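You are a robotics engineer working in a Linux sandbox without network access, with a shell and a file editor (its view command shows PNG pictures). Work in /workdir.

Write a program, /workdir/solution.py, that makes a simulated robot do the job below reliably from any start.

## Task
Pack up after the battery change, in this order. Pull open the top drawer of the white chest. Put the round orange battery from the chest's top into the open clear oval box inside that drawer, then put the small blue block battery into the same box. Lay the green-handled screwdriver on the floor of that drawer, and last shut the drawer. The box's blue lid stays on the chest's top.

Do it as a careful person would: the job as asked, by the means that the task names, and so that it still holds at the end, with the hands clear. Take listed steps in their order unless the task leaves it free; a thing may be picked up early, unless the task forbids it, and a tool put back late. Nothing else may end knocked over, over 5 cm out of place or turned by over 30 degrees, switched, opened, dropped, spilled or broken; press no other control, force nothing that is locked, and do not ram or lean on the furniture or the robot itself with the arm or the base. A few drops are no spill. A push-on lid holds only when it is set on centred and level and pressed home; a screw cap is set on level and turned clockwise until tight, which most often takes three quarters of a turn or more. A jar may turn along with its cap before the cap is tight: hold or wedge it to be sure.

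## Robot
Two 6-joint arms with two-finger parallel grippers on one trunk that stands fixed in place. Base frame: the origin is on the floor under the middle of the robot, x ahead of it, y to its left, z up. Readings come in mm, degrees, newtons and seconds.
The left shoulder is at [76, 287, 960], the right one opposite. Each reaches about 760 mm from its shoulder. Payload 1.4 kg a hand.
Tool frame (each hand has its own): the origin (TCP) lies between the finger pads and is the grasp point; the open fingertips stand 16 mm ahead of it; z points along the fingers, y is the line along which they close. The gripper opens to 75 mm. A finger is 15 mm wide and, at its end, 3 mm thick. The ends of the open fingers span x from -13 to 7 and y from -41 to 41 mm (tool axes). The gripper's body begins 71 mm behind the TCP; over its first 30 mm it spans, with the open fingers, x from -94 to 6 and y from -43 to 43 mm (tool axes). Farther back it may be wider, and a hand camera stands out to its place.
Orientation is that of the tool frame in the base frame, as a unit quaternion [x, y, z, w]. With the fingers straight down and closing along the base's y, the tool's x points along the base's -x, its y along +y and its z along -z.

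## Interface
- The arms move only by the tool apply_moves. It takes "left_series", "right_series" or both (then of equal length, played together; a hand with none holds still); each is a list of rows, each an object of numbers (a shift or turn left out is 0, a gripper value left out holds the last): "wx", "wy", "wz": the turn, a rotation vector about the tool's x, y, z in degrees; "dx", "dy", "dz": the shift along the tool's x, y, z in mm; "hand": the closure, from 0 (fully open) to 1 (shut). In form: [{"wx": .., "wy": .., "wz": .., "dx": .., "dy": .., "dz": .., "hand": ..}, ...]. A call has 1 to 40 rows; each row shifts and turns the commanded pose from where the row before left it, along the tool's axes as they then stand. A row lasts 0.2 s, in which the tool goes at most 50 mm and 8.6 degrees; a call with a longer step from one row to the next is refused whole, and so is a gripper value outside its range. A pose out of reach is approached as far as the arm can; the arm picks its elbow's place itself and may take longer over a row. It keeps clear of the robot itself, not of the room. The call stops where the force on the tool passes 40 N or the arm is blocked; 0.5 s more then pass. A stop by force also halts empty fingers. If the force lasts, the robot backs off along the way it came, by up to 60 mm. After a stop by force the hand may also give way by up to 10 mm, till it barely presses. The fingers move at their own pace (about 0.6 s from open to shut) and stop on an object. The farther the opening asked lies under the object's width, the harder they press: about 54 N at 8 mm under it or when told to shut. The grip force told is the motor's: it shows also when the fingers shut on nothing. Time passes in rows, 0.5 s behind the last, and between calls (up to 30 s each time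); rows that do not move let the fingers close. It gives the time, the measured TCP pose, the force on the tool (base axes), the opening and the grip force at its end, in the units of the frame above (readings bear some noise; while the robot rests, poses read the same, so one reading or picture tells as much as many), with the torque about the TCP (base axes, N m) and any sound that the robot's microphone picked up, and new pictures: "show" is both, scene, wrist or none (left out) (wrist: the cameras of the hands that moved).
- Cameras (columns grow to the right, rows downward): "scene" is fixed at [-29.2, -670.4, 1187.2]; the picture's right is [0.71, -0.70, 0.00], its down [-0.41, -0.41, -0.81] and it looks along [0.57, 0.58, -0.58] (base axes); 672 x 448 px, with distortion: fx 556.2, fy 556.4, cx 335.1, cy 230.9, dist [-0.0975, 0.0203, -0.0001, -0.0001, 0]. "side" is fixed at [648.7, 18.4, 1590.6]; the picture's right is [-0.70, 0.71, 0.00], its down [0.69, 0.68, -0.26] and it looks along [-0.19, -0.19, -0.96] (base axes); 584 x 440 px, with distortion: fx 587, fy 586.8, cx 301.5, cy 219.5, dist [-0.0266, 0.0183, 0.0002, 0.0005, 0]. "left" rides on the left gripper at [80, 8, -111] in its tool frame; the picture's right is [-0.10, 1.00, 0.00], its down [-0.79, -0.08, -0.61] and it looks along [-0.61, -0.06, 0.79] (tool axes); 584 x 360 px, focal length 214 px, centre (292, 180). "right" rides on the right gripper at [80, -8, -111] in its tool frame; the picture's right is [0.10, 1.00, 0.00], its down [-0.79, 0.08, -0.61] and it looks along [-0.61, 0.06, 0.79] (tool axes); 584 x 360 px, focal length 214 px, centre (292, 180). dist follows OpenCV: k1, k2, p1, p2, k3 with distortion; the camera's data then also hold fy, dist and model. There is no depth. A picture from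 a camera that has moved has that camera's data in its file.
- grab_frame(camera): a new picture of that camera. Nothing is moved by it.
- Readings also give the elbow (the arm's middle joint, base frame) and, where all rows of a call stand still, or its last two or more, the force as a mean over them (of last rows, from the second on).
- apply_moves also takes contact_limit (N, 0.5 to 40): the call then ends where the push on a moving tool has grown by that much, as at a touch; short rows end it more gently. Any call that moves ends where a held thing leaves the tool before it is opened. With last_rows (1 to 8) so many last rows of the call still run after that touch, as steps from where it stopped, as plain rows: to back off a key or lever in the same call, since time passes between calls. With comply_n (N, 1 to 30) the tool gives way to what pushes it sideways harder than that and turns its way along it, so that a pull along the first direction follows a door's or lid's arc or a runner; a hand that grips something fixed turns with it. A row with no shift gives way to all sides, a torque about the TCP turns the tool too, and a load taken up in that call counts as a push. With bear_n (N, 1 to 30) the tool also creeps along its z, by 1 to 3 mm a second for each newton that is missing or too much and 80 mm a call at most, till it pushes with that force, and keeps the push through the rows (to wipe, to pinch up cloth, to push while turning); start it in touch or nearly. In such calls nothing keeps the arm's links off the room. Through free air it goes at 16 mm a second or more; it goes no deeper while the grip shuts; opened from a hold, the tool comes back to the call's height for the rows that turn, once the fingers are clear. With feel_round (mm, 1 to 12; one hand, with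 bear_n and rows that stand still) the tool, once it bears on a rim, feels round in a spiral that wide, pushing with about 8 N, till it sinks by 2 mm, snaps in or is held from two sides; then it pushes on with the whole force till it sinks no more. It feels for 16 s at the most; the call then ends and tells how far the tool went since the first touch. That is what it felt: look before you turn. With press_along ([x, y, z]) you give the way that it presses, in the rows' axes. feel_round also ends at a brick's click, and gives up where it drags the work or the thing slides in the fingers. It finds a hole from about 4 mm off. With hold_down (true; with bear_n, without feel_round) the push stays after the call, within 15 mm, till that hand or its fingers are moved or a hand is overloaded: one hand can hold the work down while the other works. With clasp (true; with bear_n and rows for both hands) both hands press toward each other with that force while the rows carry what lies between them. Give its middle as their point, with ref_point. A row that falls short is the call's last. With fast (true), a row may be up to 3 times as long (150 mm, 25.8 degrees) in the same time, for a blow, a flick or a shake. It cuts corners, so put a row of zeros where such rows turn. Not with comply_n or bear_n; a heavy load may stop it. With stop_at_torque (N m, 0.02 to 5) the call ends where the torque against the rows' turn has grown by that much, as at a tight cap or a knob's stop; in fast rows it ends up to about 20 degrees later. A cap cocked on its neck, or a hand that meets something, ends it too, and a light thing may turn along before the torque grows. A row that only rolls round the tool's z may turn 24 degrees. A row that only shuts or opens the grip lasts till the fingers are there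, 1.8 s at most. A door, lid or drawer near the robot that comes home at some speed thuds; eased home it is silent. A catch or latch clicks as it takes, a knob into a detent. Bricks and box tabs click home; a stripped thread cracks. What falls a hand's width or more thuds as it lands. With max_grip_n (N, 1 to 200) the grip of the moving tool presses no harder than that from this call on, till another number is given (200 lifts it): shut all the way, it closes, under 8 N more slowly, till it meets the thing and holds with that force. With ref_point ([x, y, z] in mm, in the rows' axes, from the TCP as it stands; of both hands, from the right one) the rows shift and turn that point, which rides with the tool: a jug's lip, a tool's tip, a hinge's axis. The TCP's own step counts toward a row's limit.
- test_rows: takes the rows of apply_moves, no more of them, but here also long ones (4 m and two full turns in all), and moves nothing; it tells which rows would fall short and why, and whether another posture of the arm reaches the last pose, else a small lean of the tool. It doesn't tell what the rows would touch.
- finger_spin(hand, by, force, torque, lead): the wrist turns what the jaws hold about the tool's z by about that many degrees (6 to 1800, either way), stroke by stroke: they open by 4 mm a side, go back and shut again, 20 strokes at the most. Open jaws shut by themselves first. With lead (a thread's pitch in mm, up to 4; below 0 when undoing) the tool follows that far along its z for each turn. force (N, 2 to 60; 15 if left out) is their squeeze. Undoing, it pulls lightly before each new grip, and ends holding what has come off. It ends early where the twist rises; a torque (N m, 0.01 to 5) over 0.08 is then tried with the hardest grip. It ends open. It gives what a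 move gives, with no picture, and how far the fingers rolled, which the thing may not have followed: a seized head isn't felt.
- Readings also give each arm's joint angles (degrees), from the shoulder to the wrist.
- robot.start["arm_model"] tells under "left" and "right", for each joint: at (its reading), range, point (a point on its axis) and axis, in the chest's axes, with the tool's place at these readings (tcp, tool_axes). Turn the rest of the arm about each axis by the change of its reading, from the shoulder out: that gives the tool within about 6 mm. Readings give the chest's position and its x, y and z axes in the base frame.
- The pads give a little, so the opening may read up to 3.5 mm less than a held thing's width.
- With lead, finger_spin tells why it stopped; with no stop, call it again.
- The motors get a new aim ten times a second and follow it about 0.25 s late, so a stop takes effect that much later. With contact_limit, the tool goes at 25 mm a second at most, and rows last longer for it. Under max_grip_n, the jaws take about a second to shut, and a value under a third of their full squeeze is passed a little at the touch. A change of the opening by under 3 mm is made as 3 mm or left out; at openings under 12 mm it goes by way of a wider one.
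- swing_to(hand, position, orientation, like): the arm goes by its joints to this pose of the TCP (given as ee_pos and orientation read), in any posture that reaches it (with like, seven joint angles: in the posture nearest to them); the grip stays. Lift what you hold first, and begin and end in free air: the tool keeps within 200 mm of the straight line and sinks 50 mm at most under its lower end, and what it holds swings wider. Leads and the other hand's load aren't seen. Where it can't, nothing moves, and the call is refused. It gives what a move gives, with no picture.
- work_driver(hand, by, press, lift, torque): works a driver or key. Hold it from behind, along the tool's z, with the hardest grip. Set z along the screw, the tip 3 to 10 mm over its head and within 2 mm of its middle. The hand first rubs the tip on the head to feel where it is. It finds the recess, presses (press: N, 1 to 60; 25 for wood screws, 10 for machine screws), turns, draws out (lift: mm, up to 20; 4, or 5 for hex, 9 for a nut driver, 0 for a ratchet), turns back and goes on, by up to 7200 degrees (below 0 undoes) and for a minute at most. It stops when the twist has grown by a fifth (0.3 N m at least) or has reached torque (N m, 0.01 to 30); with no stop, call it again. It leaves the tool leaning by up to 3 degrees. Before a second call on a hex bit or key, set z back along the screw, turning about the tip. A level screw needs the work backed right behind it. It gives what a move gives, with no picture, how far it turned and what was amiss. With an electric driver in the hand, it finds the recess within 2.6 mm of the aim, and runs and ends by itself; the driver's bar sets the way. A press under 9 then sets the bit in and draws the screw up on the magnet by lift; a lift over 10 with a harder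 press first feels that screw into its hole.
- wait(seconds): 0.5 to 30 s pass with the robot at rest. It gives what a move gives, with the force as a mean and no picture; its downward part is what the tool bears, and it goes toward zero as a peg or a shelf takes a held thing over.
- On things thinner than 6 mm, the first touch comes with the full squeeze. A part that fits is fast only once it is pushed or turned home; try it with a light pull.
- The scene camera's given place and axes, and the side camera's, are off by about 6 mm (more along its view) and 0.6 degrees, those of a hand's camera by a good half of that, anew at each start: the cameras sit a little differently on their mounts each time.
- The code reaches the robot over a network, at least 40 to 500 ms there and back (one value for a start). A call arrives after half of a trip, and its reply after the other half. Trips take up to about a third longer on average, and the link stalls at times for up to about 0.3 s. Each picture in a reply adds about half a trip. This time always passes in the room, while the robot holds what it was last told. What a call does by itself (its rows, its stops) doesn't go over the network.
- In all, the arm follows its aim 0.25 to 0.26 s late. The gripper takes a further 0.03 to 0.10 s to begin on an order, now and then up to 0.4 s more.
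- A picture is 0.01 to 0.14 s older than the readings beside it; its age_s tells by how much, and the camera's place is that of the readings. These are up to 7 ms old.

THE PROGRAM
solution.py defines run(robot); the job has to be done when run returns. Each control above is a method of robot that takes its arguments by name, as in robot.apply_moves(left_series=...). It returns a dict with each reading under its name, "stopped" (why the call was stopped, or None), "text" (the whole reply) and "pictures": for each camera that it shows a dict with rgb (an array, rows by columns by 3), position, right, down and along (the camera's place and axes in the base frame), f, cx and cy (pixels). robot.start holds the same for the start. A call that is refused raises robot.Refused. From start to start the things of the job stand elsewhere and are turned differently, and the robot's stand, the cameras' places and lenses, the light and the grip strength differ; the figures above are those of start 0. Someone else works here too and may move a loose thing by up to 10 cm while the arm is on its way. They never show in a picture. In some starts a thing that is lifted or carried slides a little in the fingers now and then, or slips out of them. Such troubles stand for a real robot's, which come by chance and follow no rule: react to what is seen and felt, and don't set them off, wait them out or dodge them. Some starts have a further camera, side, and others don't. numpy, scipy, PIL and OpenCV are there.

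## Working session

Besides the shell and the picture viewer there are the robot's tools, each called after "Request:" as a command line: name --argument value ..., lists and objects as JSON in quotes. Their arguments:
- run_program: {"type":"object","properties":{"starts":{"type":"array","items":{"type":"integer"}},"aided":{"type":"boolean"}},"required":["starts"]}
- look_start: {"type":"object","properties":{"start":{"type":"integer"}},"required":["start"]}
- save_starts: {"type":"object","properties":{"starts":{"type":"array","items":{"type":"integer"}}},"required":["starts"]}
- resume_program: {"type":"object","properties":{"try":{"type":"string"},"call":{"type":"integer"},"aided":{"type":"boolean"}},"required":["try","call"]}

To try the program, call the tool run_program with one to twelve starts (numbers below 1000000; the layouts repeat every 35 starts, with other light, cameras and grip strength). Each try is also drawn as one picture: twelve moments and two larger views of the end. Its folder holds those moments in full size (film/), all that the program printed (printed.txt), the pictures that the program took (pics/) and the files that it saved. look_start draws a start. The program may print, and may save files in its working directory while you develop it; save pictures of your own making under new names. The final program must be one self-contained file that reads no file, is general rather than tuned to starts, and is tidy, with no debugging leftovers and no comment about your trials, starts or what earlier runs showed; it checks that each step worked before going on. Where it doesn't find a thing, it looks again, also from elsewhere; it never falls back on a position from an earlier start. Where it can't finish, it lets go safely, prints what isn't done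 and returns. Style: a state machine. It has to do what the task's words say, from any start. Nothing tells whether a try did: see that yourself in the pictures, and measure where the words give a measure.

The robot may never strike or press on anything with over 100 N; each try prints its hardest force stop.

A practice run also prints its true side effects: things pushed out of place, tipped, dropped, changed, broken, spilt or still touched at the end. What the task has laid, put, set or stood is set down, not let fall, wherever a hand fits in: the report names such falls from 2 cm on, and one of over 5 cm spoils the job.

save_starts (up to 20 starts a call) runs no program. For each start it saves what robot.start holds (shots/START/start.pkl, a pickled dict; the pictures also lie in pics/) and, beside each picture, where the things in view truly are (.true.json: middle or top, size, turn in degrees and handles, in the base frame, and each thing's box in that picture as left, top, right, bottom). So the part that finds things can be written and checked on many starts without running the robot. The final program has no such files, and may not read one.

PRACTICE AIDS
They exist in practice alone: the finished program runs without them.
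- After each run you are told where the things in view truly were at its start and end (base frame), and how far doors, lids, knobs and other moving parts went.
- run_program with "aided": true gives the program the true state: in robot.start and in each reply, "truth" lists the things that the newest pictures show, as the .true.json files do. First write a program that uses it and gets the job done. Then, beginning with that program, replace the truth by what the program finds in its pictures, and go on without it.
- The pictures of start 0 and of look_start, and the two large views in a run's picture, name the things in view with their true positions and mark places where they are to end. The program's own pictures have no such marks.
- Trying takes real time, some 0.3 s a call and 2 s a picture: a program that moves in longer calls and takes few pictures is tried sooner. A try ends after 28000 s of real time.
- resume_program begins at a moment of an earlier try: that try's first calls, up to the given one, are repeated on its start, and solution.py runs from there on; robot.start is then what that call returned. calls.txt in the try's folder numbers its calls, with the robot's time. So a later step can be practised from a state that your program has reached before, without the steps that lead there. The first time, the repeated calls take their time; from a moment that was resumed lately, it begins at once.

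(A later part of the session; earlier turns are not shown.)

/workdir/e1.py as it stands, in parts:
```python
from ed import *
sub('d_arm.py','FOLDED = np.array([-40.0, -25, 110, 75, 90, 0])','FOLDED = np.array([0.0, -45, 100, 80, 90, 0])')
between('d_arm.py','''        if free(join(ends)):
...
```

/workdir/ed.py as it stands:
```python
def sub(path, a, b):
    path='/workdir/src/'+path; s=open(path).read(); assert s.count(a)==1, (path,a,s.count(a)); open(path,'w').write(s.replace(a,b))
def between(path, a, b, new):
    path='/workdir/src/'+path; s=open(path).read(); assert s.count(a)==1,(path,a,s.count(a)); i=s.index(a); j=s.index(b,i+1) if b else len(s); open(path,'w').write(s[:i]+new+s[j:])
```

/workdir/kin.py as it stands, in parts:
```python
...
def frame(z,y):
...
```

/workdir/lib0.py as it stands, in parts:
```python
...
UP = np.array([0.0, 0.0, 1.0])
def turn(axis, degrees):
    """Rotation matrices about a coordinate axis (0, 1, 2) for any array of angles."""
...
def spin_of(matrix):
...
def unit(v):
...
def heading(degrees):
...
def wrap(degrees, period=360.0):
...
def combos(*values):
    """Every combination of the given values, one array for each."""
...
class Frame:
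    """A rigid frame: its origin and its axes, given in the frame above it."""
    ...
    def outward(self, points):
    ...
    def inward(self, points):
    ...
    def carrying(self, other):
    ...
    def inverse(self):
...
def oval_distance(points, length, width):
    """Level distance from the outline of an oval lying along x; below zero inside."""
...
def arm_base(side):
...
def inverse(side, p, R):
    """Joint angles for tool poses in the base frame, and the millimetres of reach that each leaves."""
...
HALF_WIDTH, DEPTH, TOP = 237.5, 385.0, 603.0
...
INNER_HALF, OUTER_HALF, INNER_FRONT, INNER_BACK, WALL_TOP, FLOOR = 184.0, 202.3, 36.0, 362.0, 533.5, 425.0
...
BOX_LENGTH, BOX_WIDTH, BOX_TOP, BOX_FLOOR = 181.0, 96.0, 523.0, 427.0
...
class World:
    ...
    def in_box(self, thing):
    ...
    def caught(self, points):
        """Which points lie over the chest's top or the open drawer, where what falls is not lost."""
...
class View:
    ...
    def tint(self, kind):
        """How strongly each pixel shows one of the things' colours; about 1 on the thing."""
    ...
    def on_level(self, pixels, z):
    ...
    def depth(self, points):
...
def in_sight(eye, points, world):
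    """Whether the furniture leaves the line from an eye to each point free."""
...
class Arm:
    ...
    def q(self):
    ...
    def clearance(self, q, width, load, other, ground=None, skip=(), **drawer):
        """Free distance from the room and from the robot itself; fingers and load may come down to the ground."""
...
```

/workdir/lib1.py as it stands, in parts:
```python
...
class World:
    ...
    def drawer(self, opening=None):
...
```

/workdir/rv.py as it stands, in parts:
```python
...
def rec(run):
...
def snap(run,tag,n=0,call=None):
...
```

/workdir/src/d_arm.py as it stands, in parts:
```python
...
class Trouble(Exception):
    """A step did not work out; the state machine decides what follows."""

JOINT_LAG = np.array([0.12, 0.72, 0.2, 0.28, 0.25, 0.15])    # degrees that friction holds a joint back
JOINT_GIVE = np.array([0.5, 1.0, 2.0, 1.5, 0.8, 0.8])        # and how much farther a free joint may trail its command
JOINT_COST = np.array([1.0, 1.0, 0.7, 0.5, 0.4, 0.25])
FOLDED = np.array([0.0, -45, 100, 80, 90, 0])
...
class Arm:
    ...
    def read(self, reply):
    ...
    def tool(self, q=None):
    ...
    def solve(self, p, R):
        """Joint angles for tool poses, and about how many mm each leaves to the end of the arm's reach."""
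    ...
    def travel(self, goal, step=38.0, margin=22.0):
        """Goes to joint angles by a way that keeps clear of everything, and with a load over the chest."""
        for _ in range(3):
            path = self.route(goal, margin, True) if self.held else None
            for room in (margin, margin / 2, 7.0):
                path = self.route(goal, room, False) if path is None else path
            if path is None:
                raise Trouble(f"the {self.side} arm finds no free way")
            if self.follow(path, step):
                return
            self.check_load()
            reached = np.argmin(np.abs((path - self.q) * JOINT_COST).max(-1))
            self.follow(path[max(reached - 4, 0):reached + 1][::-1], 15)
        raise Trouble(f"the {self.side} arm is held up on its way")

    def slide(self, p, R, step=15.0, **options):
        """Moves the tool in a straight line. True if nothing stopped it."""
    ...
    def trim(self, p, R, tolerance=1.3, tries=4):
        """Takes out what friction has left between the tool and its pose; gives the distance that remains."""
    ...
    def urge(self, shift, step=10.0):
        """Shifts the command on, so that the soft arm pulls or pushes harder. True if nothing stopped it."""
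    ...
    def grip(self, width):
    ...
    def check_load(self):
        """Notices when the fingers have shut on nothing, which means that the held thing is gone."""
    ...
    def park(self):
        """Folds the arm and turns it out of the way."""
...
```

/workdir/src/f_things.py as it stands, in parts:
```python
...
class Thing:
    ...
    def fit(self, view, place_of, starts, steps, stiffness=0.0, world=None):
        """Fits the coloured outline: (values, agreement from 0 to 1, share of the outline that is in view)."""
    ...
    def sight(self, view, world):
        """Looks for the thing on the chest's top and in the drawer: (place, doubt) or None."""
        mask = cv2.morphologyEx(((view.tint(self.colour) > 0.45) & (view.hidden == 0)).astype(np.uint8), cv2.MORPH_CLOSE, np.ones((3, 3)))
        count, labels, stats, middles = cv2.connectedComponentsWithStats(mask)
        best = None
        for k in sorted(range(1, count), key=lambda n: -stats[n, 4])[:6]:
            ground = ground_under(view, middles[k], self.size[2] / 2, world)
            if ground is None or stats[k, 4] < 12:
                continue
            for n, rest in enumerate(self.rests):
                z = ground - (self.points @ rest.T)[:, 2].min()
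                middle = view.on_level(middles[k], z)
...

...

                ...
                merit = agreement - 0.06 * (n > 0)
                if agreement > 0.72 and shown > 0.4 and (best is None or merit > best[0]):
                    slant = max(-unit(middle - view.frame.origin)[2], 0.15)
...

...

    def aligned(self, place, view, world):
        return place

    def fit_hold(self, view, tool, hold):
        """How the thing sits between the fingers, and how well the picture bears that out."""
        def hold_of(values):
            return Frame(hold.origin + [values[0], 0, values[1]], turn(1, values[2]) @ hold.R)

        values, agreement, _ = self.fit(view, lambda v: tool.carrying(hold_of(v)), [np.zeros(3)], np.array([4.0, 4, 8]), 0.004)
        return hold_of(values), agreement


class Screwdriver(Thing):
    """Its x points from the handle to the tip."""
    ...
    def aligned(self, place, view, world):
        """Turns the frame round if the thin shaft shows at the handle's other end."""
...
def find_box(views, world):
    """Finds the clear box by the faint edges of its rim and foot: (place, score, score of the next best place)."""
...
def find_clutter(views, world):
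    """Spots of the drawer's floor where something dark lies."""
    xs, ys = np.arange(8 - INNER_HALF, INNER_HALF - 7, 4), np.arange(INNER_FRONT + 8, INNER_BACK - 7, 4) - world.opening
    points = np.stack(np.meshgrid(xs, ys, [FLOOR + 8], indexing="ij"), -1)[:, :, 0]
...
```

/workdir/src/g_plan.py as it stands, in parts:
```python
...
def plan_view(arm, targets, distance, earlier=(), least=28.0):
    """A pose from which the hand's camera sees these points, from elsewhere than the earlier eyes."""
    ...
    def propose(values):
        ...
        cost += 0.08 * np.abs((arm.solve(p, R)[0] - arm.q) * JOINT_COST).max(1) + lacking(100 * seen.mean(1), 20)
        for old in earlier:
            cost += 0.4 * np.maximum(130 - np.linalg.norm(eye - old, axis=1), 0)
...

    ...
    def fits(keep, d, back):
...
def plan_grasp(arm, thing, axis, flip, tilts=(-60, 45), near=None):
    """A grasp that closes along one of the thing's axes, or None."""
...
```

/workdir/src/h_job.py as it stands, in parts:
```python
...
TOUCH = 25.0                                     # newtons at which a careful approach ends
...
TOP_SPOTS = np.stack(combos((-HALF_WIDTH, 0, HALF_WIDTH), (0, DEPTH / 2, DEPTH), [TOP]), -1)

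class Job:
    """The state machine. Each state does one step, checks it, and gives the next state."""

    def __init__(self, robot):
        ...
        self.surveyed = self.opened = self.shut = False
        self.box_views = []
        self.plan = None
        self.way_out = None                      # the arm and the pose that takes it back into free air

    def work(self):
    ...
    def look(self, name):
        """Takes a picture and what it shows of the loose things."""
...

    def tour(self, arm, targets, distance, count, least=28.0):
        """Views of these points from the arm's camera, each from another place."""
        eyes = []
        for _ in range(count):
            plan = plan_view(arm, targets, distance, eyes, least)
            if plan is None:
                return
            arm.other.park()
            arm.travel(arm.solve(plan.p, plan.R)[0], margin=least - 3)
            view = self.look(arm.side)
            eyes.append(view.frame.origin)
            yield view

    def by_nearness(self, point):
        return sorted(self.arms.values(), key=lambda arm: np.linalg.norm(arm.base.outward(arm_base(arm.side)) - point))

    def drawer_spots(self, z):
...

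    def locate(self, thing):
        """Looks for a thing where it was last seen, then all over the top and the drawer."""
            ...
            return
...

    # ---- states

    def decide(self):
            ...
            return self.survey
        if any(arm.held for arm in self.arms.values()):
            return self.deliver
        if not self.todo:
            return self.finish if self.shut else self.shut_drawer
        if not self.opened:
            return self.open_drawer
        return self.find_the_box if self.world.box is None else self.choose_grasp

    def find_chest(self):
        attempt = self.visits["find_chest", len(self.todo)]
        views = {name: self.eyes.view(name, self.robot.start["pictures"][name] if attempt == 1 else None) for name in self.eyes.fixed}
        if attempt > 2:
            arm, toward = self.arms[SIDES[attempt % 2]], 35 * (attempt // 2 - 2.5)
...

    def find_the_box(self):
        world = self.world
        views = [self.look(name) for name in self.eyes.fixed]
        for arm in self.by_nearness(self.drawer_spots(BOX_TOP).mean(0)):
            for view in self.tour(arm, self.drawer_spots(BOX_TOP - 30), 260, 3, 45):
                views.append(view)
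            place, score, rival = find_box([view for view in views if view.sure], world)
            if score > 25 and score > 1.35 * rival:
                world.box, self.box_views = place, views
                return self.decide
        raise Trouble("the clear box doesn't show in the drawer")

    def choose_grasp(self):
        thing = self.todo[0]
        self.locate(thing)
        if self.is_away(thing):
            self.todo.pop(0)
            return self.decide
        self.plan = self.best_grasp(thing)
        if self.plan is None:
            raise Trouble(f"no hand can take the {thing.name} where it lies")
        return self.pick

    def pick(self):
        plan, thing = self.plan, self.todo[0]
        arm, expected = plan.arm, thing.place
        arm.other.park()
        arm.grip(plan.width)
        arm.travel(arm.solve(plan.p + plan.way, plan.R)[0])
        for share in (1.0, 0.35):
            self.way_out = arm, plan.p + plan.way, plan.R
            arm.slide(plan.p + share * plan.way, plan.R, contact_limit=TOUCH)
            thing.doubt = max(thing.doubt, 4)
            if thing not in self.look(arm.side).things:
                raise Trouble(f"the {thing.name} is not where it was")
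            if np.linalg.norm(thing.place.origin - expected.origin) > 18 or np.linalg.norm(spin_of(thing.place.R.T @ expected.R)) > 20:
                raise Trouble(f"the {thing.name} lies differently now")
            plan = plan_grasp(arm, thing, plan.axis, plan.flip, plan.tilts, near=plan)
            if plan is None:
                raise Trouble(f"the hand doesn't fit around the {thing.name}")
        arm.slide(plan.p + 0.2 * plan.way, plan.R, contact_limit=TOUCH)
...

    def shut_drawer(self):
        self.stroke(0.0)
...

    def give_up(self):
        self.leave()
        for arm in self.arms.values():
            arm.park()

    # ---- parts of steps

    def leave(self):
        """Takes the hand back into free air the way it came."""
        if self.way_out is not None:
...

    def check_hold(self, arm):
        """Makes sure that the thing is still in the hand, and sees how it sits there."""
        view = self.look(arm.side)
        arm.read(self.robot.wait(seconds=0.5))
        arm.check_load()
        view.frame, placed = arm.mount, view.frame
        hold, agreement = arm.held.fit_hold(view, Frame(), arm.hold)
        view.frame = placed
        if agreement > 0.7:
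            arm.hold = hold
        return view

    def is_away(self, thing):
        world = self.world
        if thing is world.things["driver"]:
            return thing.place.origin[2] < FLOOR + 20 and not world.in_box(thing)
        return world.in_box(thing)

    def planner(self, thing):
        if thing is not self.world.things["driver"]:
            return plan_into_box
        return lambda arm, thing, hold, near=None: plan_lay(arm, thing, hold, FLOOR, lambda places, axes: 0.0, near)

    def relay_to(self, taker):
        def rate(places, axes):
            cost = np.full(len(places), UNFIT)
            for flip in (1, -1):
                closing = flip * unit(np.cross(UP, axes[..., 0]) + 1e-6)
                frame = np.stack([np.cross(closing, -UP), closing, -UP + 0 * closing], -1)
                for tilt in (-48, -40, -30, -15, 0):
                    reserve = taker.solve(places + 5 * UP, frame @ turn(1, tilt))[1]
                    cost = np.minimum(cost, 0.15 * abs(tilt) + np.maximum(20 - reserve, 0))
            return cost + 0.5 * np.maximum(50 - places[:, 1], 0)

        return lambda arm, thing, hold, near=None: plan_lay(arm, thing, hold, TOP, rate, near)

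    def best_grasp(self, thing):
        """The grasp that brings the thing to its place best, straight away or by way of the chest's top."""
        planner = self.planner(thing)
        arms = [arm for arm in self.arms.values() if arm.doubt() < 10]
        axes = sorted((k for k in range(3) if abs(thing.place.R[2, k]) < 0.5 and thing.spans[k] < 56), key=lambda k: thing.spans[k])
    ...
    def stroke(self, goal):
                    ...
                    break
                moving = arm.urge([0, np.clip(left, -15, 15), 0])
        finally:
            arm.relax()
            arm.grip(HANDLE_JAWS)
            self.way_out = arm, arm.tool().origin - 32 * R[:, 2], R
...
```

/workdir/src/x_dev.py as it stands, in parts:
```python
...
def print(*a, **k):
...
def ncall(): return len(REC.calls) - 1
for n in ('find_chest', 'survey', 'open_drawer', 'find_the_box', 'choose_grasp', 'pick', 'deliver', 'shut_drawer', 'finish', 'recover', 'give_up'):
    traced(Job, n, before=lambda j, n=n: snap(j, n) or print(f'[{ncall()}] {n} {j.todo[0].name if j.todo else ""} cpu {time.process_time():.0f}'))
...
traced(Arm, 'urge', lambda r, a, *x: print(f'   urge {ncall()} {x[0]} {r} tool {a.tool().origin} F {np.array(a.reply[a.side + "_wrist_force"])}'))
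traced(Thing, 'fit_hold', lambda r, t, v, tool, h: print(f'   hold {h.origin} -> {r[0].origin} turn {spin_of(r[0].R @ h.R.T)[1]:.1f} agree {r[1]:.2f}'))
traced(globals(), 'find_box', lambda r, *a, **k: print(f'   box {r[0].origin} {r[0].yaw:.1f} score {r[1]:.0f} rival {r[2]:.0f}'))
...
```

```bash
cd /workdir && export OMP_NUM_THREADS=1 OPENBLAS_NUM_THREADS=1 && cat > e2.py <<'E'
from ed import *
sub('f_things.py','np.arange(8 - INNER_HALF, INNER_HALF - 7, 4), np.arange(INNER_FRONT + 8, INNER_BACK - 7, 4)','np.arange(24 - INNER_HALF, INNER_HALF - 23, 4), np.arange(INNER_FRONT + 24, INNER_BACK - 23, 4)')
sub('f_things.py','''                if agreement > 0.72 and shown > 0.4 and (best is None or merit > best[0]):''','''                lies = ground != TOP or (abs(values[0]) < HALF_WIDTH - 3 and -3 < values[1] < DEPTH - 3)
                if lies and agreement > 0.72 and shown > 0.4 and (best is None or merit > best[0]):''')
sub('f_things.py','''    def aligned(self, place, view, world):
        return place

''','''    def aligned(self, place, view, world):
        return place

    def glimpse(self, view, world):
        """Where a patch of the thing's colour shows inside the box, however the thing lies there, or None."""
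        pixels = np.argwhere((view.tint(self.colour) > 0.45) & (view.hidden == 0))[:, ::-1]
        spots = view.on_level(pixels, FLOOR + 12)
        spots = spots[(oval_distance(world.box.inward(spots), BOX_LENGTH, BOX_WIDTH) < -2) & in_sight(view.frame.origin, spots, world)]
        if view.sure and len(spots) > 8 and (view.depth(spots) ** 2).sum() / view.focal.prod() > 100:
            return np.median(spots, 0)
        return None

''')
sub('f_things.py','''[np.zeros(3)], np.array([4.0, 4, 8]), 0.004)''','''starts, np.array([4.0, 4, 8]), 0.002)''')
sub('f_things.py','''        values, agreement, _ = self.fit(view, lambda v: tool.carrying(hold_of(v)),''','''        starts = np.stack(combos((0, -10, 10), (0, -8, 8), (0, -20, 20, -40, 40)), -1)
        values, agreement, _ = self.fit(view, hold_of,''')
sub('f_things.py','def fit_hold(self, view, tool, hold):\n        """How the thing sits between the fingers, and how well the picture bears that out."""','def fit_hold(self, view, hold):\n        """How the thing sits between the fingers in a view given in the tool frame, and how well that fits."""')
sub('x_dev.py','lambda r, t, v, tool, h:','lambda r, t, v, h:')
sub('x_dev.py',"'deliver', 'shut_drawer'","'deliver', 'confirm', 'shut_drawer'")
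sub('g_plan.py','''        for old in earlier:''','''        if arm.held:
            cost += 80 * ~arm.world.caught(p)
        for old in earlier:''')

sub('h_job.py','''        self.box_views = []
        self.plan = None
''','''        self.plan = None
        self.laid = None                         # the thing that was last let go at the place where it belongs
''')
between('h_job.py','    def tour(','    def by_nearness','''    def tour(self, arm, targets, distance, count, least=28.0):
        """Views of these points from the arm's camera, each from another place."""
        eyes = []
        for _ in range(0 if arm.other.held else count):
            plan = plan_view(arm, targets, distance, eyes, least)
            if plan is None:
                return
            arm.other.park()
            eyes.append(plan.p + plan.R @ arm.mount.origin)
            try:
                arm.travel(arm.solve(plan.p, plan.R)[0], margin=least - 3)
            except NoWay:
                continue
            yield self.look(arm.side)

''')
sub('d_arm.py','''

JOINT_LAG =''','''

class NoWay(Trouble):
    """An arm has not moved, since no free way leads to its goal."""


JOINT_LAG =''')
sub('d_arm.py','raise Trouble(f"the {self.side} arm finds no free way")','raise NoWay(f"the {self.side} arm finds no free way")')
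between('h_job.py','    def locate(','    # ---- states','''    def spot(self, thing, targets, distance):
        """Whether a hand's camera finds the thing among these points."""
        tours = (self.tour(arm, targets, distance, 2) for arm in self.by_nearness(targets.mean(0)))
        return any(thing in view.things for tour in tours for view in tour)

    def locate(self, thing):
        """Looks for a thing where it was last seen, then all over the top and the drawer. True if it is found."""
        if any(thing in self.look(name).things and thing.doubt < 5 for name in self.eyes.fixed):
            return True
        regions = [(TOP_SPOTS * [0.8, 0.7, 1], 330), (self.drawer_spots(FLOOR + 20), 330)]
        if thing.place is not None:
            regions.insert(0, (around(thing.place.origin), 230))
        return any(self.spot(thing, *region) for region in regions)

''')
sub('h_job.py','''

class Job:''','''

def around(point):
    return point + 30 * heading([0, 90, 180, 270])


class Job:''')
sub('h_job.py','''        if any(arm.held for arm in self.arms.values()):
            return self.deliver
        if not self.todo:
            return self.finish if self.shut else self.shut_drawer
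        if not self.opened:
            return self.open_drawer
        return self.find_the_box if self.world.box is None else self.choose_grasp
''','''        if not self.todo:
            return self.finish if self.shut else self.shut_drawer
        if not self.opened:
            return self.open_drawer
        if self.world.box is None:
            return self.find_the_box
        if any(arm.held for arm in self.arms.values()):
            return self.deliver
        return self.confirm if self.laid else self.choose_grasp
''')
between('h_job.py','    def find_the_box(','    def shut_drawer(','''    def find_the_box(self):
        world = self.world
        views = [self.look(name) for name in self.eyes.fixed]
        for arm in self.by_nearness(self.drawer_spots(BOX_TOP).mean(0)):
            views += self.tour(arm, self.drawer_spots(BOX_TOP - 30), 260, 3, 45)
            views = [view for view in views if view.sure]
            place, score, rival = find_box(views, world)
            if score > 25 and score > 1.35 * rival:
                world.box, world.clutter = place, find_clutter(views, world)
                return self.decide
        raise Trouble("the clear box doesn't show in the drawer")

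    def choose_grasp(self):
        thing = self.todo[0]
        if not self.locate(thing):
            thing.place = None
            raise Trouble(f"the {thing.name} is nowhere to be seen")
        away = self.is_away(thing)
        self.plan = None if away and self.world.in_box(thing) else self.best_grasp(thing)
        if self.plan is not None:
            return self.pick
        if not away:
            raise Trouble(f"no hand can take the {thing.name} where it lies")
        self.todo.pop(0)
        return self.decide

    def pick(self):
        plan, thing = self.plan, self.todo[0]
        arm, expected = plan.arm, thing.place
        eye = plan.p + plan.way + plan.R @ arm.mount.origin
        in_view = unit(eye - expected.origin)[2] > 0.5 and self.visits["pick", len(self.todo)] < 4
        thing.doubt = max(thing.doubt, 4)
        if not in_view and not any(thing in view.things for view in self.tour(arm, around(expected.origin), 170, 3)):
            raise Trouble(f"the {thing.name} is not where it was")
        arm.other.park()
        arm.grip(plan.width)
        arm.travel(arm.solve(plan.p + plan.way, plan.R)[0])
        for share in (1.0, 0.35):
            self.way_out = arm, plan.p + plan.way, plan.R
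            arm.slide(plan.p + share * plan.way, plan.R, contact_limit=TOUCH)
            if in_view:
                thing.doubt = max(thing.doubt, 3)
            if thing not in self.look(arm.side).things and in_view and share == 1:
                raise Trouble(f"the {thing.name} is not where it was")
            if np.linalg.norm(thing.place.origin - expected.origin) > 18 or np.linalg.norm(spin_of(thing.place.R.T @ expected.R)) > 20:
                raise Trouble(f"the {thing.name} lies differently now")
            plan = plan_grasp(arm, thing, plan.axis, plan.flip, plan.tilts, near=plan)
            if plan is None:
                raise Trouble(f"the hand doesn't fit around the {thing.name}")
        arm.slide(plan.p + 0.2 * plan.way, plan.R, contact_limit=TOUCH)
        arm.trim(plan.p + 0.2 * plan.way, plan.R)
        arm.slide(plan.p, plan.R, 6, contact_limit=TOUCH)
        if arm.trim(plan.p, plan.R) > 7:
            raise Trouble(f"the hand doesn't get down to the {thing.name}")
        arm.grip(0)
        if not -5.5 < arm.width - thing.spans[plan.axis] < 6:
            arm.grip(plan.width)
            raise Trouble(f"the fingers missed the {thing.name}")
        arm.held, arm.hold, thing.place = thing, plan.hold, None
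        self.leave()
        return self.deliver

    def deliver(self):
        arm = next(arm for arm in self.arms.values() if arm.held)
        thing = arm.held
        if not self.plan.relay and self.put(arm, self.planner(thing)):
            self.laid = thing
        elif not self.put(arm, self.plan.relay or self.relay_to(arm)):
            raise Trouble(f"there is no place for the {thing.name}")
        return self.decide

    def confirm(self):
        """Sees whether the thing that was let go lies where it belongs."""
        thing, self.laid = self.laid, None
        boxed, expected = self.planner(thing) is plan_into_box, thing.place

        def views():
            yield from map(self.look, [self.plan.arm.side, *self.eyes.fixed])
            yield from self.tour(self.plan.arm, around(expected.origin), 230, 3)

        for view in views():
            spot = thing.glimpse(view, self.world) if boxed and thing not in view.things else None
            if spot is not None:
                thing.place = Frame(spot, expected.R)
            if spot is not None or thing in view.things:
                break
        else:
            self.locate(thing)
        if self.is_away(thing):
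            self.todo.pop(0)
        return self.decide

''')
between('h_job.py','    def give_up(','    # ---- parts of steps','''    def give_up(self):
        self.leave()
        for arm in self.arms.values():
            if arm.held:
                self.put(arm, self.relay_to(arm))
        for arm in self.arms.values():
            arm.park()

''')
between('h_job.py','    def check_hold(','    def is_away(','''    def check_hold(self, arm):
        """Makes sure that the thing is still in the hand, and sees how it sits there."""
        view = self.look(arm.side)
        arm.read(self.robot.wait(seconds=0.5))
        arm.check_load()
        view.frame, placed = arm.mount, view.frame
        hold, agreement = arm.held.fit_hold(view, arm.hold)
        view.frame = placed
        if agreement > 0.7:
            arm.hold = hold
        return view

    def check_box(self, view):
        """Makes sure that the box still stands where it was found."""
        world = self.world
        place, score, rival = find_box([view], world)
        if np.linalg.norm(place.origin - world.box.origin) > 10 or abs(wrap(place.yaw - world.box.yaw, 180)) > 10:
            if view.sure and score > 15 and score > 1.3 * rival:
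                world.box = None
                raise Trouble("the clear box has been moved")

    def put(self, arm, planner):
        """Sets the held thing down where the planner says. False if that finds no place for it."""
        thing = arm.held
        self.check_hold(arm)
        plan = planner(arm, thing, arm.hold)
        if plan is None:
            return False
        arm.travel(arm.solve(plan.p + plan.way, plan.R)[0], 28)
        view = self.check_hold(arm)
        if planner is plan_into_box:
            self.check_box(view)
        plan = planner(arm, thing, arm.hold, near=plan)
        if plan is None:
            raise Trouble(f"the {thing.name} doesn't fit in this way")
        self.way_out = arm, plan.p + plan.way, plan.R
        for share in (1.0, 0.4):
            arm.slide(plan.p + share * plan.way, plan.R, contact_limit=TOUCH)
            arm.trim(plan.p + share * plan.way, plan.R)
        arm.slide(plan.p, plan.R, 8, contact_limit=TOUCH)
        if arm.trim(plan.p, plan.R) > 15:
            raise Trouble(f"the hand is held up with the {thing.name}")
        arm.check_load()
        place = arm.tool().carrying(arm.hold)
        arm.held, thing.place, thing.doubt = None, Frame(place.origin - plan.fall * UP, place.R), np.inf
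        arm.grip(plan.width)
        self.leave()
        return True

''')
sub('h_job.py','''lambda places, axes: 0.0, near)''','''lambda places, axes: 0.05 * np.maximum(places[:, 1] + 80, 0), near)''')
sub('h_job.py','''                moving = arm.urge([0, np.clip(left, -15, 15), 0])
''','''                moving = arm.urge([0, np.clip(left, -15, 15), 0])
            if arm.width < 5:
                world.doubt = 30.0
''')
E
python e2.py && ./build.sh
```

```text
2065 solution.py
```

Request:
run_program --starts '[2,6,7,12]' --aided true

```text
start 2: the program ran to its end; ended at 324 s after 147 calls; force stops 0; side effects: none; picture: runs/015_start2/film.png
truly, at the start (base frame, mm): top drawer middle [698.0, -73.0, 464.0], slid to 0.0 (shut 0.0, open 300.0); zinc-carbon battery middle [713.0, 60.0, 610.0], turned -47.0 degrees; block battery middle [563.0, -74.0, 612.0], turned -45.0 degrees; cross-head screwdriver middle [583.0, -229.0, 612.0], turned -35.0 degrees
truly, at the end (base frame, mm): top drawer middle [698.0, -73.0, 464.0], slid to 0.1 (shut 0.0, open 300.0)
truly, parts that move: top drawer slides from 0 (shut) to 300 (open) mm: 0 at the start, 0 to 293 on the way, 0.1 at the end; drawer lock turns from 0 (shut) to 90 (open) degrees: -0 at the start, -0 to -0 on the way, -0 at the end; middle drawer slides from 0 (shut) to 300 (open) mm: 0 at the start, 0 to 0 on the way, 0 at the end; bottom drawer slides from 0 (shut) to 300 (open) mm: 0 at the start, 0 to 0 on the way, 0 at the end; locking bar slides from 0 (shut) to 4 (open) mm: -0 at the start, -0 to -0 on the way, -0 at the end

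start 6: the program ran to its end; ended at 132 s after 51 calls; force stops 0; side effects: none; picture: runs/015_start6/film.png
truly, at the start (base frame, mm): top drawer middle [698.0, -144.0, 464.0], slid to 0.0 (shut 0.0, open 300.0); zinc-carbon battery middle [706.0, -52.0, 610.0], turned -45.0 degrees; block battery middle [563.0, -144.0, 612.0], turned -45.0 degrees; cross-head screwdriver middle [592.0, -307.0, 612.0], turned -84.0 degrees
truly, at the end (base frame, mm): top drawer middle [492.0, 63.0, 464.0], slid to 292.5 (shut 0.0, open 300.0); zinc-carbon battery middle [706.0, -52.0, 610.0], turned -45.0 degrees; oval box middle [645.0, 41.0, 474.0], turned 151.0 degrees; block battery middle [563.0, -144.0, 612.0], turned -45.0 degrees; cross-head screwdriver middle [592.0, -307.0, 612.0], turned -84.0 degrees; top drawer inside top [533.0, 22.0, 425.0], turned -135.0 degrees
truly, parts that move: top drawer slides from 0 (shut) to 300 (open) mm: 0 at the start, 0 to 292.5 on the way, 292.5 at the end; drawer lock turns from 0 (shut) to 90 (open) degrees: -0 at the start, -0 to -0 on the way, -0 at the end; middle drawer slides from 0 (shut) to 300 (open) mm: 0 at the start, 0 to 0 on the way, 0 at the end; bottom drawer slides from 0 (shut) to 300 (open) mm: 0 at the start, 0 to 0 on the way, 0 at the end
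42 choose_grasp: no hand can take the orange battery where it lies
43 choose_grasp: no hand can take the orange battery where it lies
44 choose_grasp: no hand can take the orange battery where it lies
45 choose_grasp: no hand can take the orange battery where it lies
46 choose_grasp: no hand can take the orange battery where it lies
47 choose_grasp: no hand can take the orange battery where it lies
48 choose_grasp: no hand can take the orange battery where it lies
49 choose_grasp: no hand can take the orange battery where it lies
50 choose_grasp: no hand can take the orange battery where it lies
51 Not done: the orange battery is not put away
51 Not done: the blue battery is not put away
51 Not done: the screwdriver is not put away
51 Not done: the drawer is not shut

start 7: the program ran to its end; ended at 417 s after 216 calls; force stops 0; side effects: none; picture: runs/015_start7/film.png
truly, at the start (base frame, mm): top drawer middle [698.0, -144.0, 464.0], slid to 0.0 (shut 0.0, open 300.0); zinc-carbon battery middle [683.0, -4.0, 610.0], turned -176.0 degrees; block battery middle [563.0, -144.0, 612.0], turned -45.0 degrees; cross-head screwdriver middle [548.0, -288.0, 612.0], turned -44.0 degrees
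truly, at the end (base frame, mm): top drawer middle [698.0, -144.0, 464.0], slid to -0.0 (shut 0.0, open 300.0)
truly, parts that move: top drawer slides from 0 (shut) to 300 (open) mm: 0 at the start, 0 to 294.8 on the way, -0 at the end; drawer lock turns from 0 (shut) to 90 (open) degrees: -0 at the start, -0 to -0 on the way, -0 at the end; middle drawer slides from 0 (shut) to 300 (open) mm: 0 at the start, 0 to 0 on the way, 0 at the end; bottom drawer slides from 0 (shut) to 300 (open) mm: 0 at the start, 0 to 0 on the way, 0 at the end; locking bar slides from 0 (shut) to 4 (open) mm: -0 at the start, -0 to -0 on the way, -0 at the end
116 deliver: the clear box has been moved

start 12: the program ran to its end; ended at 414 s after 197 calls; force stops 0; side effects: none; picture: runs/015_start12/film.png
truly, at the start (base frame, mm): top drawer middle [663.0, -108.0, 464.0], slid to 0.0 (shut 0.0, open 300.0); zinc-carbon battery middle [677.0, 49.0, 610.0], turned -125.0 degrees; block battery middle [527.0, -109.0, 612.0], turned -45.0 degrees; cross-head screwdriver middle [652.0, -238.0, 612.0], turned 117.0 degrees
truly, at the end (base frame, mm): top drawer middle [662.0, -108.0, 464.0], slid to 0.7 (shut 0.0, open 300.0)
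truly, parts that move: top drawer slides from 0 (shut) to 300 (open) mm: 0 at the start, 0 to 293.7 on the way, 0.7 at the end; middle drawer slides from 0 (shut) to 300 (open) mm: 0 at the start, 0 to 0 on the way, 0 at the end; bottom drawer slides from 0 (shut) to 300 (open) mm: 0 at the start, 0 to 0 on the way, 0 at the end; drawer lock turns from 0 (shut) to 90 (open) degrees: -0 at the start, -0 to -0 on the way, -0 at the end; locking bar slides from 0 (shut) to 4 (open) mm: -0 at the start, -0 to -0 on the way, -0 at the end
84 pick: the blue battery lies differently now
108 deliver: the blue battery slipped out of the right hand
```

```bash
cd /workdir && cat runs/015_start7/trace.txt | cut -c1-210 | sed -n '/choose_grasp orange/,$p' | grep -v trim | head -90
```

```text
[55] choose_grasp orange battery cpu 28
   look 56 scene sure 0.80 open 292.5  orange [-91.6  35.5 609.9] 141 ±3.8; blue b [ 90.   46.8 611.7] 2 ±3.0; screwd [206.   91.7 611.8] 91 ±2.5;
   grasp right cost 14 [-59.9   0.1  -6.3  11.5   0.1] p [-76.1  24.  615.9] fall 0 ('axis', 1, 'total', 67, '')
[56] pick orange battery cpu 32
   look 59 right sure 0.84 open 292.5 doubt 2.9 orange [-93.7  35.8 609.9] 138 ±1.3; blue b [ 90.   46.8 611.7] 2 ±3.0;
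   grip 60 38 -> 38.4 tool [-71.1  79.3 676.4]
   look 63 right sure 0.93 open 292.5 doubt 2.5
    plan_grasp right cost 21 [-60.    0.2  -9.4  12.8   0.1] p [-77.5  23.1 615.9] fall 0
   look 65 right sure 0.72 open 292.5 doubt 2.2
    plan_grasp right cost 21 [-60.   -1.4 -10.4  14.7   0.2] p [-76.   22.1 616.3] fall 0
   grip 74 0 -> 12.8 tool [-76.7  20.8 617. ]
[75] deliver orange battery cpu 33
   look 76 right sure 0.92 open 292.5 doubt 2.1
   hold [-5.7  0.  22.7] -> [-5.5  0.  22.9] turn -1.4 agree 1.00
   look 79 right sure 0.90 open 292.5 doubt 2.2
   hold [-5.5  0.  22.9] -> [-5.4  0.  22.8] turn -0.3 agree 1.00
   box [ -89.7 -139.7  425. ] 67.1 score 18 rival 13
    plan_into_box right cost 51 [141.6  40.6  74.1  50.2 -12.4   0.9   6.6] p [ -49.  -115.6  540.5] fall 91
   grip 90 20 -> 19.8 tool [ -49.  -116.8  540.5]
[91] confirm orange battery cpu 35
   look 92 right sure 0.90 open 292.5 doubt 2.0
   look 93 scene sure 0.81 open 292.6  blue b [ 89.4  46.8 611.7] 2 ±3.0; screwd [205.8  91.6 611.8] 91 ±2.5;
   look 94 side sure 0.79 open 292.5  blue b [ 94.3  48.2 611.7] -0 ±2.8; screwd [208.6  92.5 611.8] 91 ±2.9;
[94] choose_grasp blue battery cpu 35
   look 95 scene sure 0.81 open 292.6  blue b [ 90.3  46.7 611.7] 3 ±3.0; screwd [206.1  91.6 611.8] 91 ±2.5;
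   grasp right cost 3 [-22.   -0.1  -0.7   0.2   1. ] p [ 96.   47.  619.8] fall 0 ('axis', 1, 'total', 56, '')
[95] pick blue battery cpu 42
   grip 96 50 -> 49.9 tool [ -38.1 -125.4  573.9]
   look 99 right sure 0.93 open 292.6 doubt 2.1 blue b [ 91.1  47.3 611.7] 1 ±1.8;
    plan_grasp right cost 4 [-22.    0.   -2.8  -0.4   1. ] p [ 96.2  47.6 619.8] fall 0
   look 101 right sure 0.92 open 292.6 doubt 1.7 blue b [ 90.7  46.9 611.7] 1 ±2.0;
    plan_grasp right cost 4 [-22.   -0.   -2.8   0.1   1. ] p [ 96.3  47.3 619.8] fall 0
   grip 110 0 -> 25.6 tool [ 95.1  46.7 621.1]
[111] deliver blue battery cpu 43
   look 112 right sure 0.93 open 292.6 doubt 1.6
   hold [-2.1  0.   9.6] -> [-0.   0.  13.4] turn 6.9 agree 0.92
   look 115 right sure 0.95 open 292.6 doubt 2.2
   hold [-0.   0.  13.4] -> [-0.1  0.  16.8] turn 21.0 agree 0.89
   box [ -98.9 -142.5  425. ] 69.6 score 24 rival 11
deliver: the clear box has been moved
[116] recover blue battery cpu 45
[116] find_the_box blue battery cpu 45
   look 117 scene sure 0.81 open 292.6  screwd [206.   91.3 611.8] 91 ±2.5;
   look 118 side sure 0.82 open 292.5  screwd [208.5  92.4 611.8] 91 ±2.9;
   box [ -97.9 -141.2  425. ] 72.3 score 20 rival 18
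   no route right [ 42.   99.8  57.5 -27.9  86.5 -88.2] [ 46.5  56.7  60.7  72.3  99.7 -79.8] (42, True)
   look 120 right sure 0.74 open 292.5 doubt 2.1 orange [ -91.  -143.   431.9] 125 ±4.6;
   no route right [ 46.6  56.9  60.8  71.6  99.1 -80.1] [30.2 39.6 81.2 37.  79.6 80.8] (42, True)
   look 122 right sure 0.82 open 292.5 doubt 2.3 orange [ -91.  -143.   431.9] 125 ±4.6; screwd [208.1  92.3 611.8] 91 ±3.1;
   no route right [30.5 39.  82.  36.9 80.7 80.9] [42.7 57.3 57.1 46.2 94.8 92.7] (42, True)
   look 124 right sure 0.85 open 292.6 doubt 2.1 orange [ -89.4 -142.7  431.9] 125 ±3.6; screwd [208.3  94.4 611.8] 91 ±4.1;
   box [ -96.7 -139.8  425. ] 71.0 score 102 rival 57
[124] deliver blue battery cpu 57
   look 125 right sure 0.85 open 292.6 doubt 1.9 orange [ -89.4 -142.3  431.9] 130 ±3.6; screwd [208.3  94.3 611.8] 91 ±4.1;
   hold [-0.1  0.  16.8] -> [ 0.7  0.  16.3] turn -13.6 agree 0.92
   no route right [42.7 57.9 56.  46.7 94.  92.3] [ 40.7  99.5  50.8 -24.9  80.2 -22.2] (22.0, True)
   look 128 right sure 0.76 open 292.5 doubt 2.3
   hold [ 0.7  0.  16.3] -> [-2.9  0.  17.5] turn 8.0 agree 0.92
   box [-103.4 -141.8  425. ] 71.0 score 21 rival 14
    plan_into_box right cost 62 [-174.3   54.5 -159.3   -0.2  -10.8    0.6    5.7] p [ -70.8 -141.2  538.6] fall 95
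   grip 135 32 -> 31.7 tool [ -70.7 -140.6  538.7]
[136] confirm blue battery cpu 61
   look 137 right sure 0.87 open 292.5 doubt 2.1
   look 138 scene sure 0.81 open 292.5  screwd [206.1  91.6 611.8] 91 ±2.5;
   look 139 side sure 0.81 open 292.5  screwd [208.6  93.5 611.8] 91 ±2.9;
   look 141 right sure 0.92 open 292.5 doubt 2.0 blue b [ -81.1 -130.2  447.3] 102 ±4.4;
[141] choose_grasp screwdriver cpu 62
   look 142 scene sure 0.82 open 292.6  screwd [206.   91.7 611.8] 91 ±2.5;
   grasp right cost 4 [ 9.6  0.1 12.  12.2  1. ] p [206.6 108.1 620. ] fall 0 ('axis', 1, 'total', 7, '')
[142] pick screwdriver cpu 74
   grip 143 42 -> 41.6 tool [ -75.7 -133.9  618. ]
   look 146 right sure 0.92 open 292.5 doubt 2.1 screwd [206.5  90.1 611.8] 92 ±1.6;
    plan_grasp right cost 5 [ 9.7  0.  12.4 12.   1. ] p [207.  106.3 620. ] fall 0
   look 148 right sure 0.87 open 292.5 doubt 2.0 screwd [205.5  89.7 611.8] 92 ±1.4;
    plan_grasp right cost 5 [ 9.7  0.  12.3 12.   1. ] p [205.9 105.9 620. ] fall 0
   grip 155 0 -> 17.3 tool [203.6 105.1 621.1]
[156] deliver screwdriver cpu 75
   look 157 right sure 0.71 open 292.5 doubt 2.0
   hold [-17.4   0.    5.3] -> [-16.4   0.    7.6] turn 6.6 agree 0.98
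   look 161 right sure 0.87 open 292.5 doubt 1.7
   hold [-16.4   0.    7.6] -> [-18.2   0.    9.6] turn -1.8 agree 0.99
    plan_lay right cost 10 [  59.5 -106.6   69.4  -17.3    0.1] p [  56.5 -124.   445.1] fall 0
   grip 175 30 -> 30.4 tool [  53.1 -124.4  448.1]
[176] confirm screwdriver cpu 77
   look 177 right sure 0.85 open 292.5 doubt 1.5 screwd [  63.8 -107.9  433.8] -106 ±3.0;
[177] shut_drawer  cpu 77
   stroke left (99, np.float64(0.0), [0.0, 0.64, -0.77], np.float64(19.501308615866037))
   stroke right None
   grip 179 30 -> 29.4 tool [  50.9 -534.5 1136.8]
   no route left [ -0.2 -46.  101.2  79.3  90.    0.2] [  15.4   98.1  126.4  -79.8   70.8 -113.9] (22.0, False)
```

```bash
cd /workdir && cat runs/015_start12/trace.txt | cut -c1-330 | sed -n '/choose_grasp blue/,/choose_grasp screw/p' | grep -v trim | head -70
```

```text
[78] choose_grasp blue battery cpu 34
   look 79 scene sure 0.87 open 291.4  blue b [ 93.7  46.8 611.7] 1 ±2.7; screwd [112.6 269.1 611.8] -107 ±2.5;
   grasp right cost 4 [-22.3   0.1   1.5   0.2   0.7] p [ 99.5  46.8 619.8] fall 0 ('axis', 1, 'total', 26, '')
[79] pick blue battery cpu 43
   grip 81 50 -> 49.9 tool [ 454.2  -36.9 1131.2]
   look 84 right sure 0.93 open 291.4 doubt 3.0 blue b [145.6  63.6 611.7] 1 ±1.3;
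pick: the blue battery lies differently now
[84] recover blue battery cpu 44
[85] choose_grasp blue battery cpu 44
   look 86 scene sure 0.87 open 291.3  orange [  45.9 -125.5  431.9] 69 ±4.3; screwd [112.7 269.2 611.8] -108 ±2.5;
   look 87 side sure 0.81 open 291.3  orange [  43.7 -125.1  431.9] 70 ±3.1; screwd [113.4 270.1 611.8] -109 ±3.2;
   look 89 right sure 0.87 open 291.3 doubt 2.3 orange [  42.8 -126.9  431.9] 73 ±3.1; blue b [145.6  64.1 611.7] -0 ±1.5;
   grasp right cost 3 [-22.1  -0.1  -0.8  -0.1   0.2] p [151.   64.2 619.8] fall 0 ('axis', 1, 'total', 26, '')
[89] pick blue battery cpu 52
   grip 90 50 -> 49.9 tool [121.1  14.5 719.7]
   look 93 right sure 0.83 open 291.3 doubt 2.0 blue b [144.3  64.  611.7] 1 ±1.8; screwd [113.4 270.1 611.8] -109 ±3.2;
    plan_grasp right cost 3 [-22.   -0.    0.   -0.1   0.2] p [149.8  64.1 619.8] fall 0
   look 95 right sure 0.84 open 291.3 doubt 1.8 blue b [144.3  63.9 611.7] 0 ±1.9;
    plan_grasp right cost 3 [-22.   -0.   -0.3  -0.    0.2] p [149.8  64.  619.8] fall 0
   grip 103 0 -> 25.7 tool [146.6  66.3 620.1]
[104] deliver blue battery cpu 53
   look 105 right sure 0.82 open 291.4 doubt 1.8
   hold [-2.1  0.   9.6] -> [-3.5  0.  12.9] turn 3.3 agree 0.93
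   !! 107 apply_moves stopped in row 7 (right hand): the held thing left the tool; the commanded pose is now the measured one t: 231.7 left_ee_pos: [194.8, 296.8, 1137.5] left_orientation: [-0.017, 0.922, -0.013, 0.386] left_wrist_force: [-0.2, -0.6, -0.4] left_torque: [0.0, 0.0, 0.0] left_grip_width: 56.4 left_grip_force: 0.1 l
deliver: the blue battery slipped out of the right hand
[108] recover blue battery cpu 54
[108] choose_grasp blue battery cpu 54
   look 109 scene sure 0.86 open 291.3  screwd [112.7 269.6 611.8] -108 ±2.5;
   look 110 side sure 0.83 open 291.3  orange [  43.7 -125.2  431.9] 70 ±3.1; screwd [113.7 270.7 611.8] -109 ±3.2;
   look 112 right sure 0.83 open 291.3 doubt 2.9 blue b [ 64.5  11.  611.7] -3 ±2.6; screwd [111.7 269.9 611.8] -108 ±3.2;
   grasp right cost 1 [-6.1 -0.2 -1.   0.2  0.8] p [ 69.5  10.9 619.5] fall 0 ('axis', 1, 'total', 26, '')
[112] pick blue battery cpu 64
   grip 113 50 -> 50.4 tool [ 115.9  119.2 1069.7]
   look 116 right sure 0.79 open 291.1 doubt 2.2 orange [  39.6 -127.6  431.9] 70 ±2.5; blue b [ 60.4  11.1 611.7] -6 ±1.7;
    plan_grasp right cost 3 [-7.2 -0.  -4.3  0.8  0.8] p [ 65.7  10.9 619.5] fall 0
   look 118 right sure 0.75 open 291.0 doubt 2.0 orange [  38.4 -127.3  431.9] 71 ±2.3; blue b [ 59.3  11.2 611.7] -6 ±1.6;
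    plan_grasp right cost 2 [-7.9  0.  -4.4  0.5  0.7] p [ 64.5  11.1 619.6] fall 0
   grip 124 0 -> 26.0 tool [ 62.1  12.4 620.4]
[125] deliver blue battery cpu 65
   look 126 right sure 0.79 open 291.1 doubt 1.9 orange [  40.4 -127.8  431.9] 71 ±2.4;
   hold [-4.1  0.   8.5] -> [-5.7  0.  12. ] turn 10.5 agree 0.97
   look 129 right sure 0.87 open 291.2 doubt 2.2
   hold [-5.7  0.  12. ] -> [-6.6  0.  13.5] turn 1.6 agree 0.97
   box [  34.3 -119.7  425. ] 75.6 score 29 rival 15
    plan_into_box right cost 23 [144.2  23.4 172.6  42.4   5.1   0.6  11.4] p [ 49.6 -80.1 482.3] fall 37
   grip 139 32 -> 31.7 tool [ 49.3 -80.3 481.6]
[140] confirm blue battery cpu 67
   look 141 right sure 0.88 open 291.1 doubt 2.1
[141] choose_grasp screwdriver cpu 67
```

```bash
cd /workdir && export OMP_NUM_THREADS=1 OPENBLAS_NUM_THREADS=1 && cat > tr.py <<'E'
# truth over time in the chest frame:  python tr.py RUN [names]
from rv import *
def chest_of(D,e):
    T=D['calls'][0][2]['truth']; t=[t for t in T if t['name']=='top drawer']
    if not t: return Frame(*e['robot']).inverse()
    t=t[0]; n=unit(t['axis']); C=np.column_stack([np.cross(-n,[0,0,1]),-n,[0,0,1]]); o=np.array(t['handles'][0])+31*C[:,1]; o[2]=0; return Frame(o,C)
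if __name__=='__main__':
    D=rec(sys.argv[1]); F=chest_of(D,D['log'][-1]); last={}
    for k,c in enumerate(D['calls']):
        for t in c[2].get('truth',[]):
            if 'centre' in t and any(n in t['name'] for n in sys.argv[2:] or ['box','batt','screw','lid']):
                x=np.r_[F.inward(np.array(t['centre'],float)),wrap(t.get('yaw',0)-F.yaw)]
                if t['name'] not in last or np.abs(x-last[t['name']]).max()>1.5: print(k,t['name'],x,t.get('size')); last[t['name']]=x
E
python tr.py 015_start7 box batt; grep -n " box " runs/015_start7/trace.txt; sed -n '/pick orange/,/confirm orange/p' runs/015_start7/trace.txt | grep trim
cat > t23.py <<'E'
from rv import *
J=snap('015_start6','choose_grasp'); W=J.world; t=W.things['cell']; print(t.place.origin,t.place.yaw)
import builtins
UNFIT=300.
for a in J.arms.values():
    print(a.side,a.offsets,a.base.outward(arm_base(a.side)),np.linalg.norm((a.base.outward(arm_base(a.side))-t.place.origin)[:2]))
    for ax in (0,1):
        for f in (1,-1):
            for tilt in (-60,-55,-50,-45,-40,-35):
                best=None
                for tw in range(-40,41,4):
                  for lean in (-16,-8,0,8,16):
                    closing=unit(t.place.R[:,ax]*[1,1,0])*f; fr=np.column_stack([np.cross(closing,-UP),closing,-UP]); R=fr@turn(2,tw)@turn(0,lean)@turn(1,tilt)
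                    p=t.place.origin-R@[0,0,10.]; q,res=a.solve(p,R)
                    if res>-25:
                        r,o=a.clearance(q[None],74 if ax==0 else 38,None,a.other.rest,ground=TOP,skip=[t])
                        m=min(res,r[0])-0.2*abs(tw)
                        if best is None or m>best[0]: best=(m,tw,lean,res,r[0],o[0])
                if best: print(ax,f,tilt,np.array(best))
E
python t23.py
```

```text
0 zinc-carbon battery [-91.2  34.8 610.  -41. ] [50.0, 14.0, 14.0]
0 block battery [ 92.6  48.9 612.   90. ] [26.0, 18.0, 48.0]
15 blue box lid [-101.1  259.6  608.     0. ] [186.0, 103.0, 11.0]
27 oval box [-92.6 -75.5 474.   68. ] [179.0, 96.0, 98.0]
40 oval box [ -91.9 -137.1  474.    68. ] [179.0, 96.0, 98.0]
41 oval box [ -91.9 -141.3  474.    68. ] [179.0, 96.0, 98.0]
74 zinc-carbon battery [-95.5  29.1 610.  -30. ] [50.0, 14.0, 14.0]
75 zinc-carbon battery [-85.6  27.7 649.  -31. ] [50.0, 14.0, 14.0]
78 zinc-carbon battery [ -50.9 -115.9  560.   -71. ] [50.0, 14.0, 14.0]
82 zinc-carbon battery [ -59.4 -111.6  542.   -70. ] [50.0, 14.0, 14.0]
83 zinc-carbon battery [ -59.4 -111.6  540.   -70. ] [50.0, 14.0, 14.0]
84 zinc-carbon battery [ -53.  -112.3  535.   -71. ] [50.0, 14.0, 14.0]
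85 zinc-carbon battery [ -58.  -111.6  540.   -70. ] [50.0, 14.0, 14.0]
87 zinc-carbon battery [ -62.9 -108.1  527.   -71. ] [50.0, 14.0, 14.0]
90 zinc-carbon battery [ -96.2 -139.9  435.   127. ] [50.0, 14.0, 14.0]
90 oval box [-101.1 -139.2  474.    71. ] [179.0, 96.0, 98.0]
91 zinc-carbon battery [ -94.  -139.2  435.   126. ] [50.0, 14.0, 14.0]
91 oval box [ -99.  -138.5  474.    70. ] [179.0, 96.0, 98.0]
110 block battery [ 93.3  49.6 612.   93. ] [26.0, 18.0, 48.0]
111 block battery [102.5  47.5 649.   94. ] [26.0, 18.0, 48.0]
114 block battery [ -62.9 -109.5  555.   174. ] [26.0, 18.0, 48.0]
119 block battery [ 117.4 -121.5  812.   171. ] [26.0, 18.0, 48.0]
121 block battery [  46.  -129.3  870.    -5. ] [26.0, 18.0, 48.0]
123 block battery [ -20.5 -192.9  823.    -5. ] [26.0, 18.0, 48.0]
127 block battery [ -75.  -138.5  560.   105. ] [26.0, 18.0, 48.0]
130 block battery [ -70.  -140.6  552.   105. ] [26.0, 18.0, 48.0]
132 block battery [ -75.  -139.9  539.   105. ] [26.0, 18.0, 48.0]
133 block battery [ -79.2 -139.9  530.   105. ] [26.0, 18.0, 48.0]
134 block battery [ -77.1 -139.2  529.   105. ] [26.0, 18.0, 48.0]
135 zinc-carbon battery [ -96.2 -195.   435.    34. ] [50.0, 14.0, 14.0]
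135 block battery [ -79.2 -127.2  437.    88. ] [26.0, 18.0, 48.0]
191 zinc-carbon battery [-101.8   80.7  435.    34. ] [50.0, 14.0, 14.0]
191 oval box [-97.6 128.8 474.   70. ] [179.0, 96.0, 98.0]
191 block battery [-79.2 140.1 437.   88. ] [26.0, 18.0, 48.0]
192 zinc-carbon battery [-101.8   85.   435.    34. ] [50.0, 14.0, 14.0]
192 oval box [-97.6 133.  474.   70. ] [179.0, 96.0, 98.0]
192 block battery [-79.2 144.4 437.   88. ] [26.0, 18.0, 48.0]
47:   box [ -88.9 -143.4  425. ] 68.2 score 106 rival 55
66:   box [ -89.7 -139.7  425. ] 67.1 score 18 rival 13
93:   box [ -98.9 -142.5  425. ] 69.6 score 24 rival 11
94:deliver: the clear box has been moved
99:   box [ -97.9 -141.2  425. ] 72.3 score 20 rival 18
106:   box [ -96.7 -139.8  425. ] 71.0 score 102 rival 57
113:   box [-103.4 -141.8  425. ] 71.0 score 21 rival 14
   trim 68 [ 0.2 -0.7 -0.6] at [-74.8  21.4 626.3]
   trim 73 [-0.7 -1.4  0.7] at [-76.   22.1 616.3]
   trim 81 [ 0.6 -1.  -0.4] at [ -39.5 -123.1  574.9]
   trim 86 [-0.1 -1.4 -0.3] at [ -45.2 -118.6  554.2]
   trim 89 [ 0.  -0.9  0.1] at [ -49.  -115.6  540.5]
[-70.1  78.  609.9] 89.31370672027441
left [ 0.   0.   0.  -1.8  1.6  1.1] [ 144.8 -623.5  961.1] 733.6927936347442
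right [-0.  -0.  -0.  -1.1 -0.1  0.8] [ 560.8 -202.7  962.1] 690.5601962197247
0 -1 -60 [ -3.9  40.  -16.    6.7   4.1  85.2]
0 -1 -55 [-7.8  0.   8.  -7.8 -6.5 73.6]
0 -1 -50 [-10.1   0.   16.   -9.  -10.1  73.4]
0 -1 -45 [-19.4   0.   16.  -19.4  -3.8  77.3]
1 1 -60 [ -4.7 -40.  -16.    3.3  23.7  75.9]
1 1 -55 [-10.  -40.  -16.   -2.   23.3  65.5]
1 1 -50 [-17.8 -40.  -16.   -9.8  29.   71.6]
1 1 -45 [-27.6 -40.  -16.  -19.6  29.   77.3]
```

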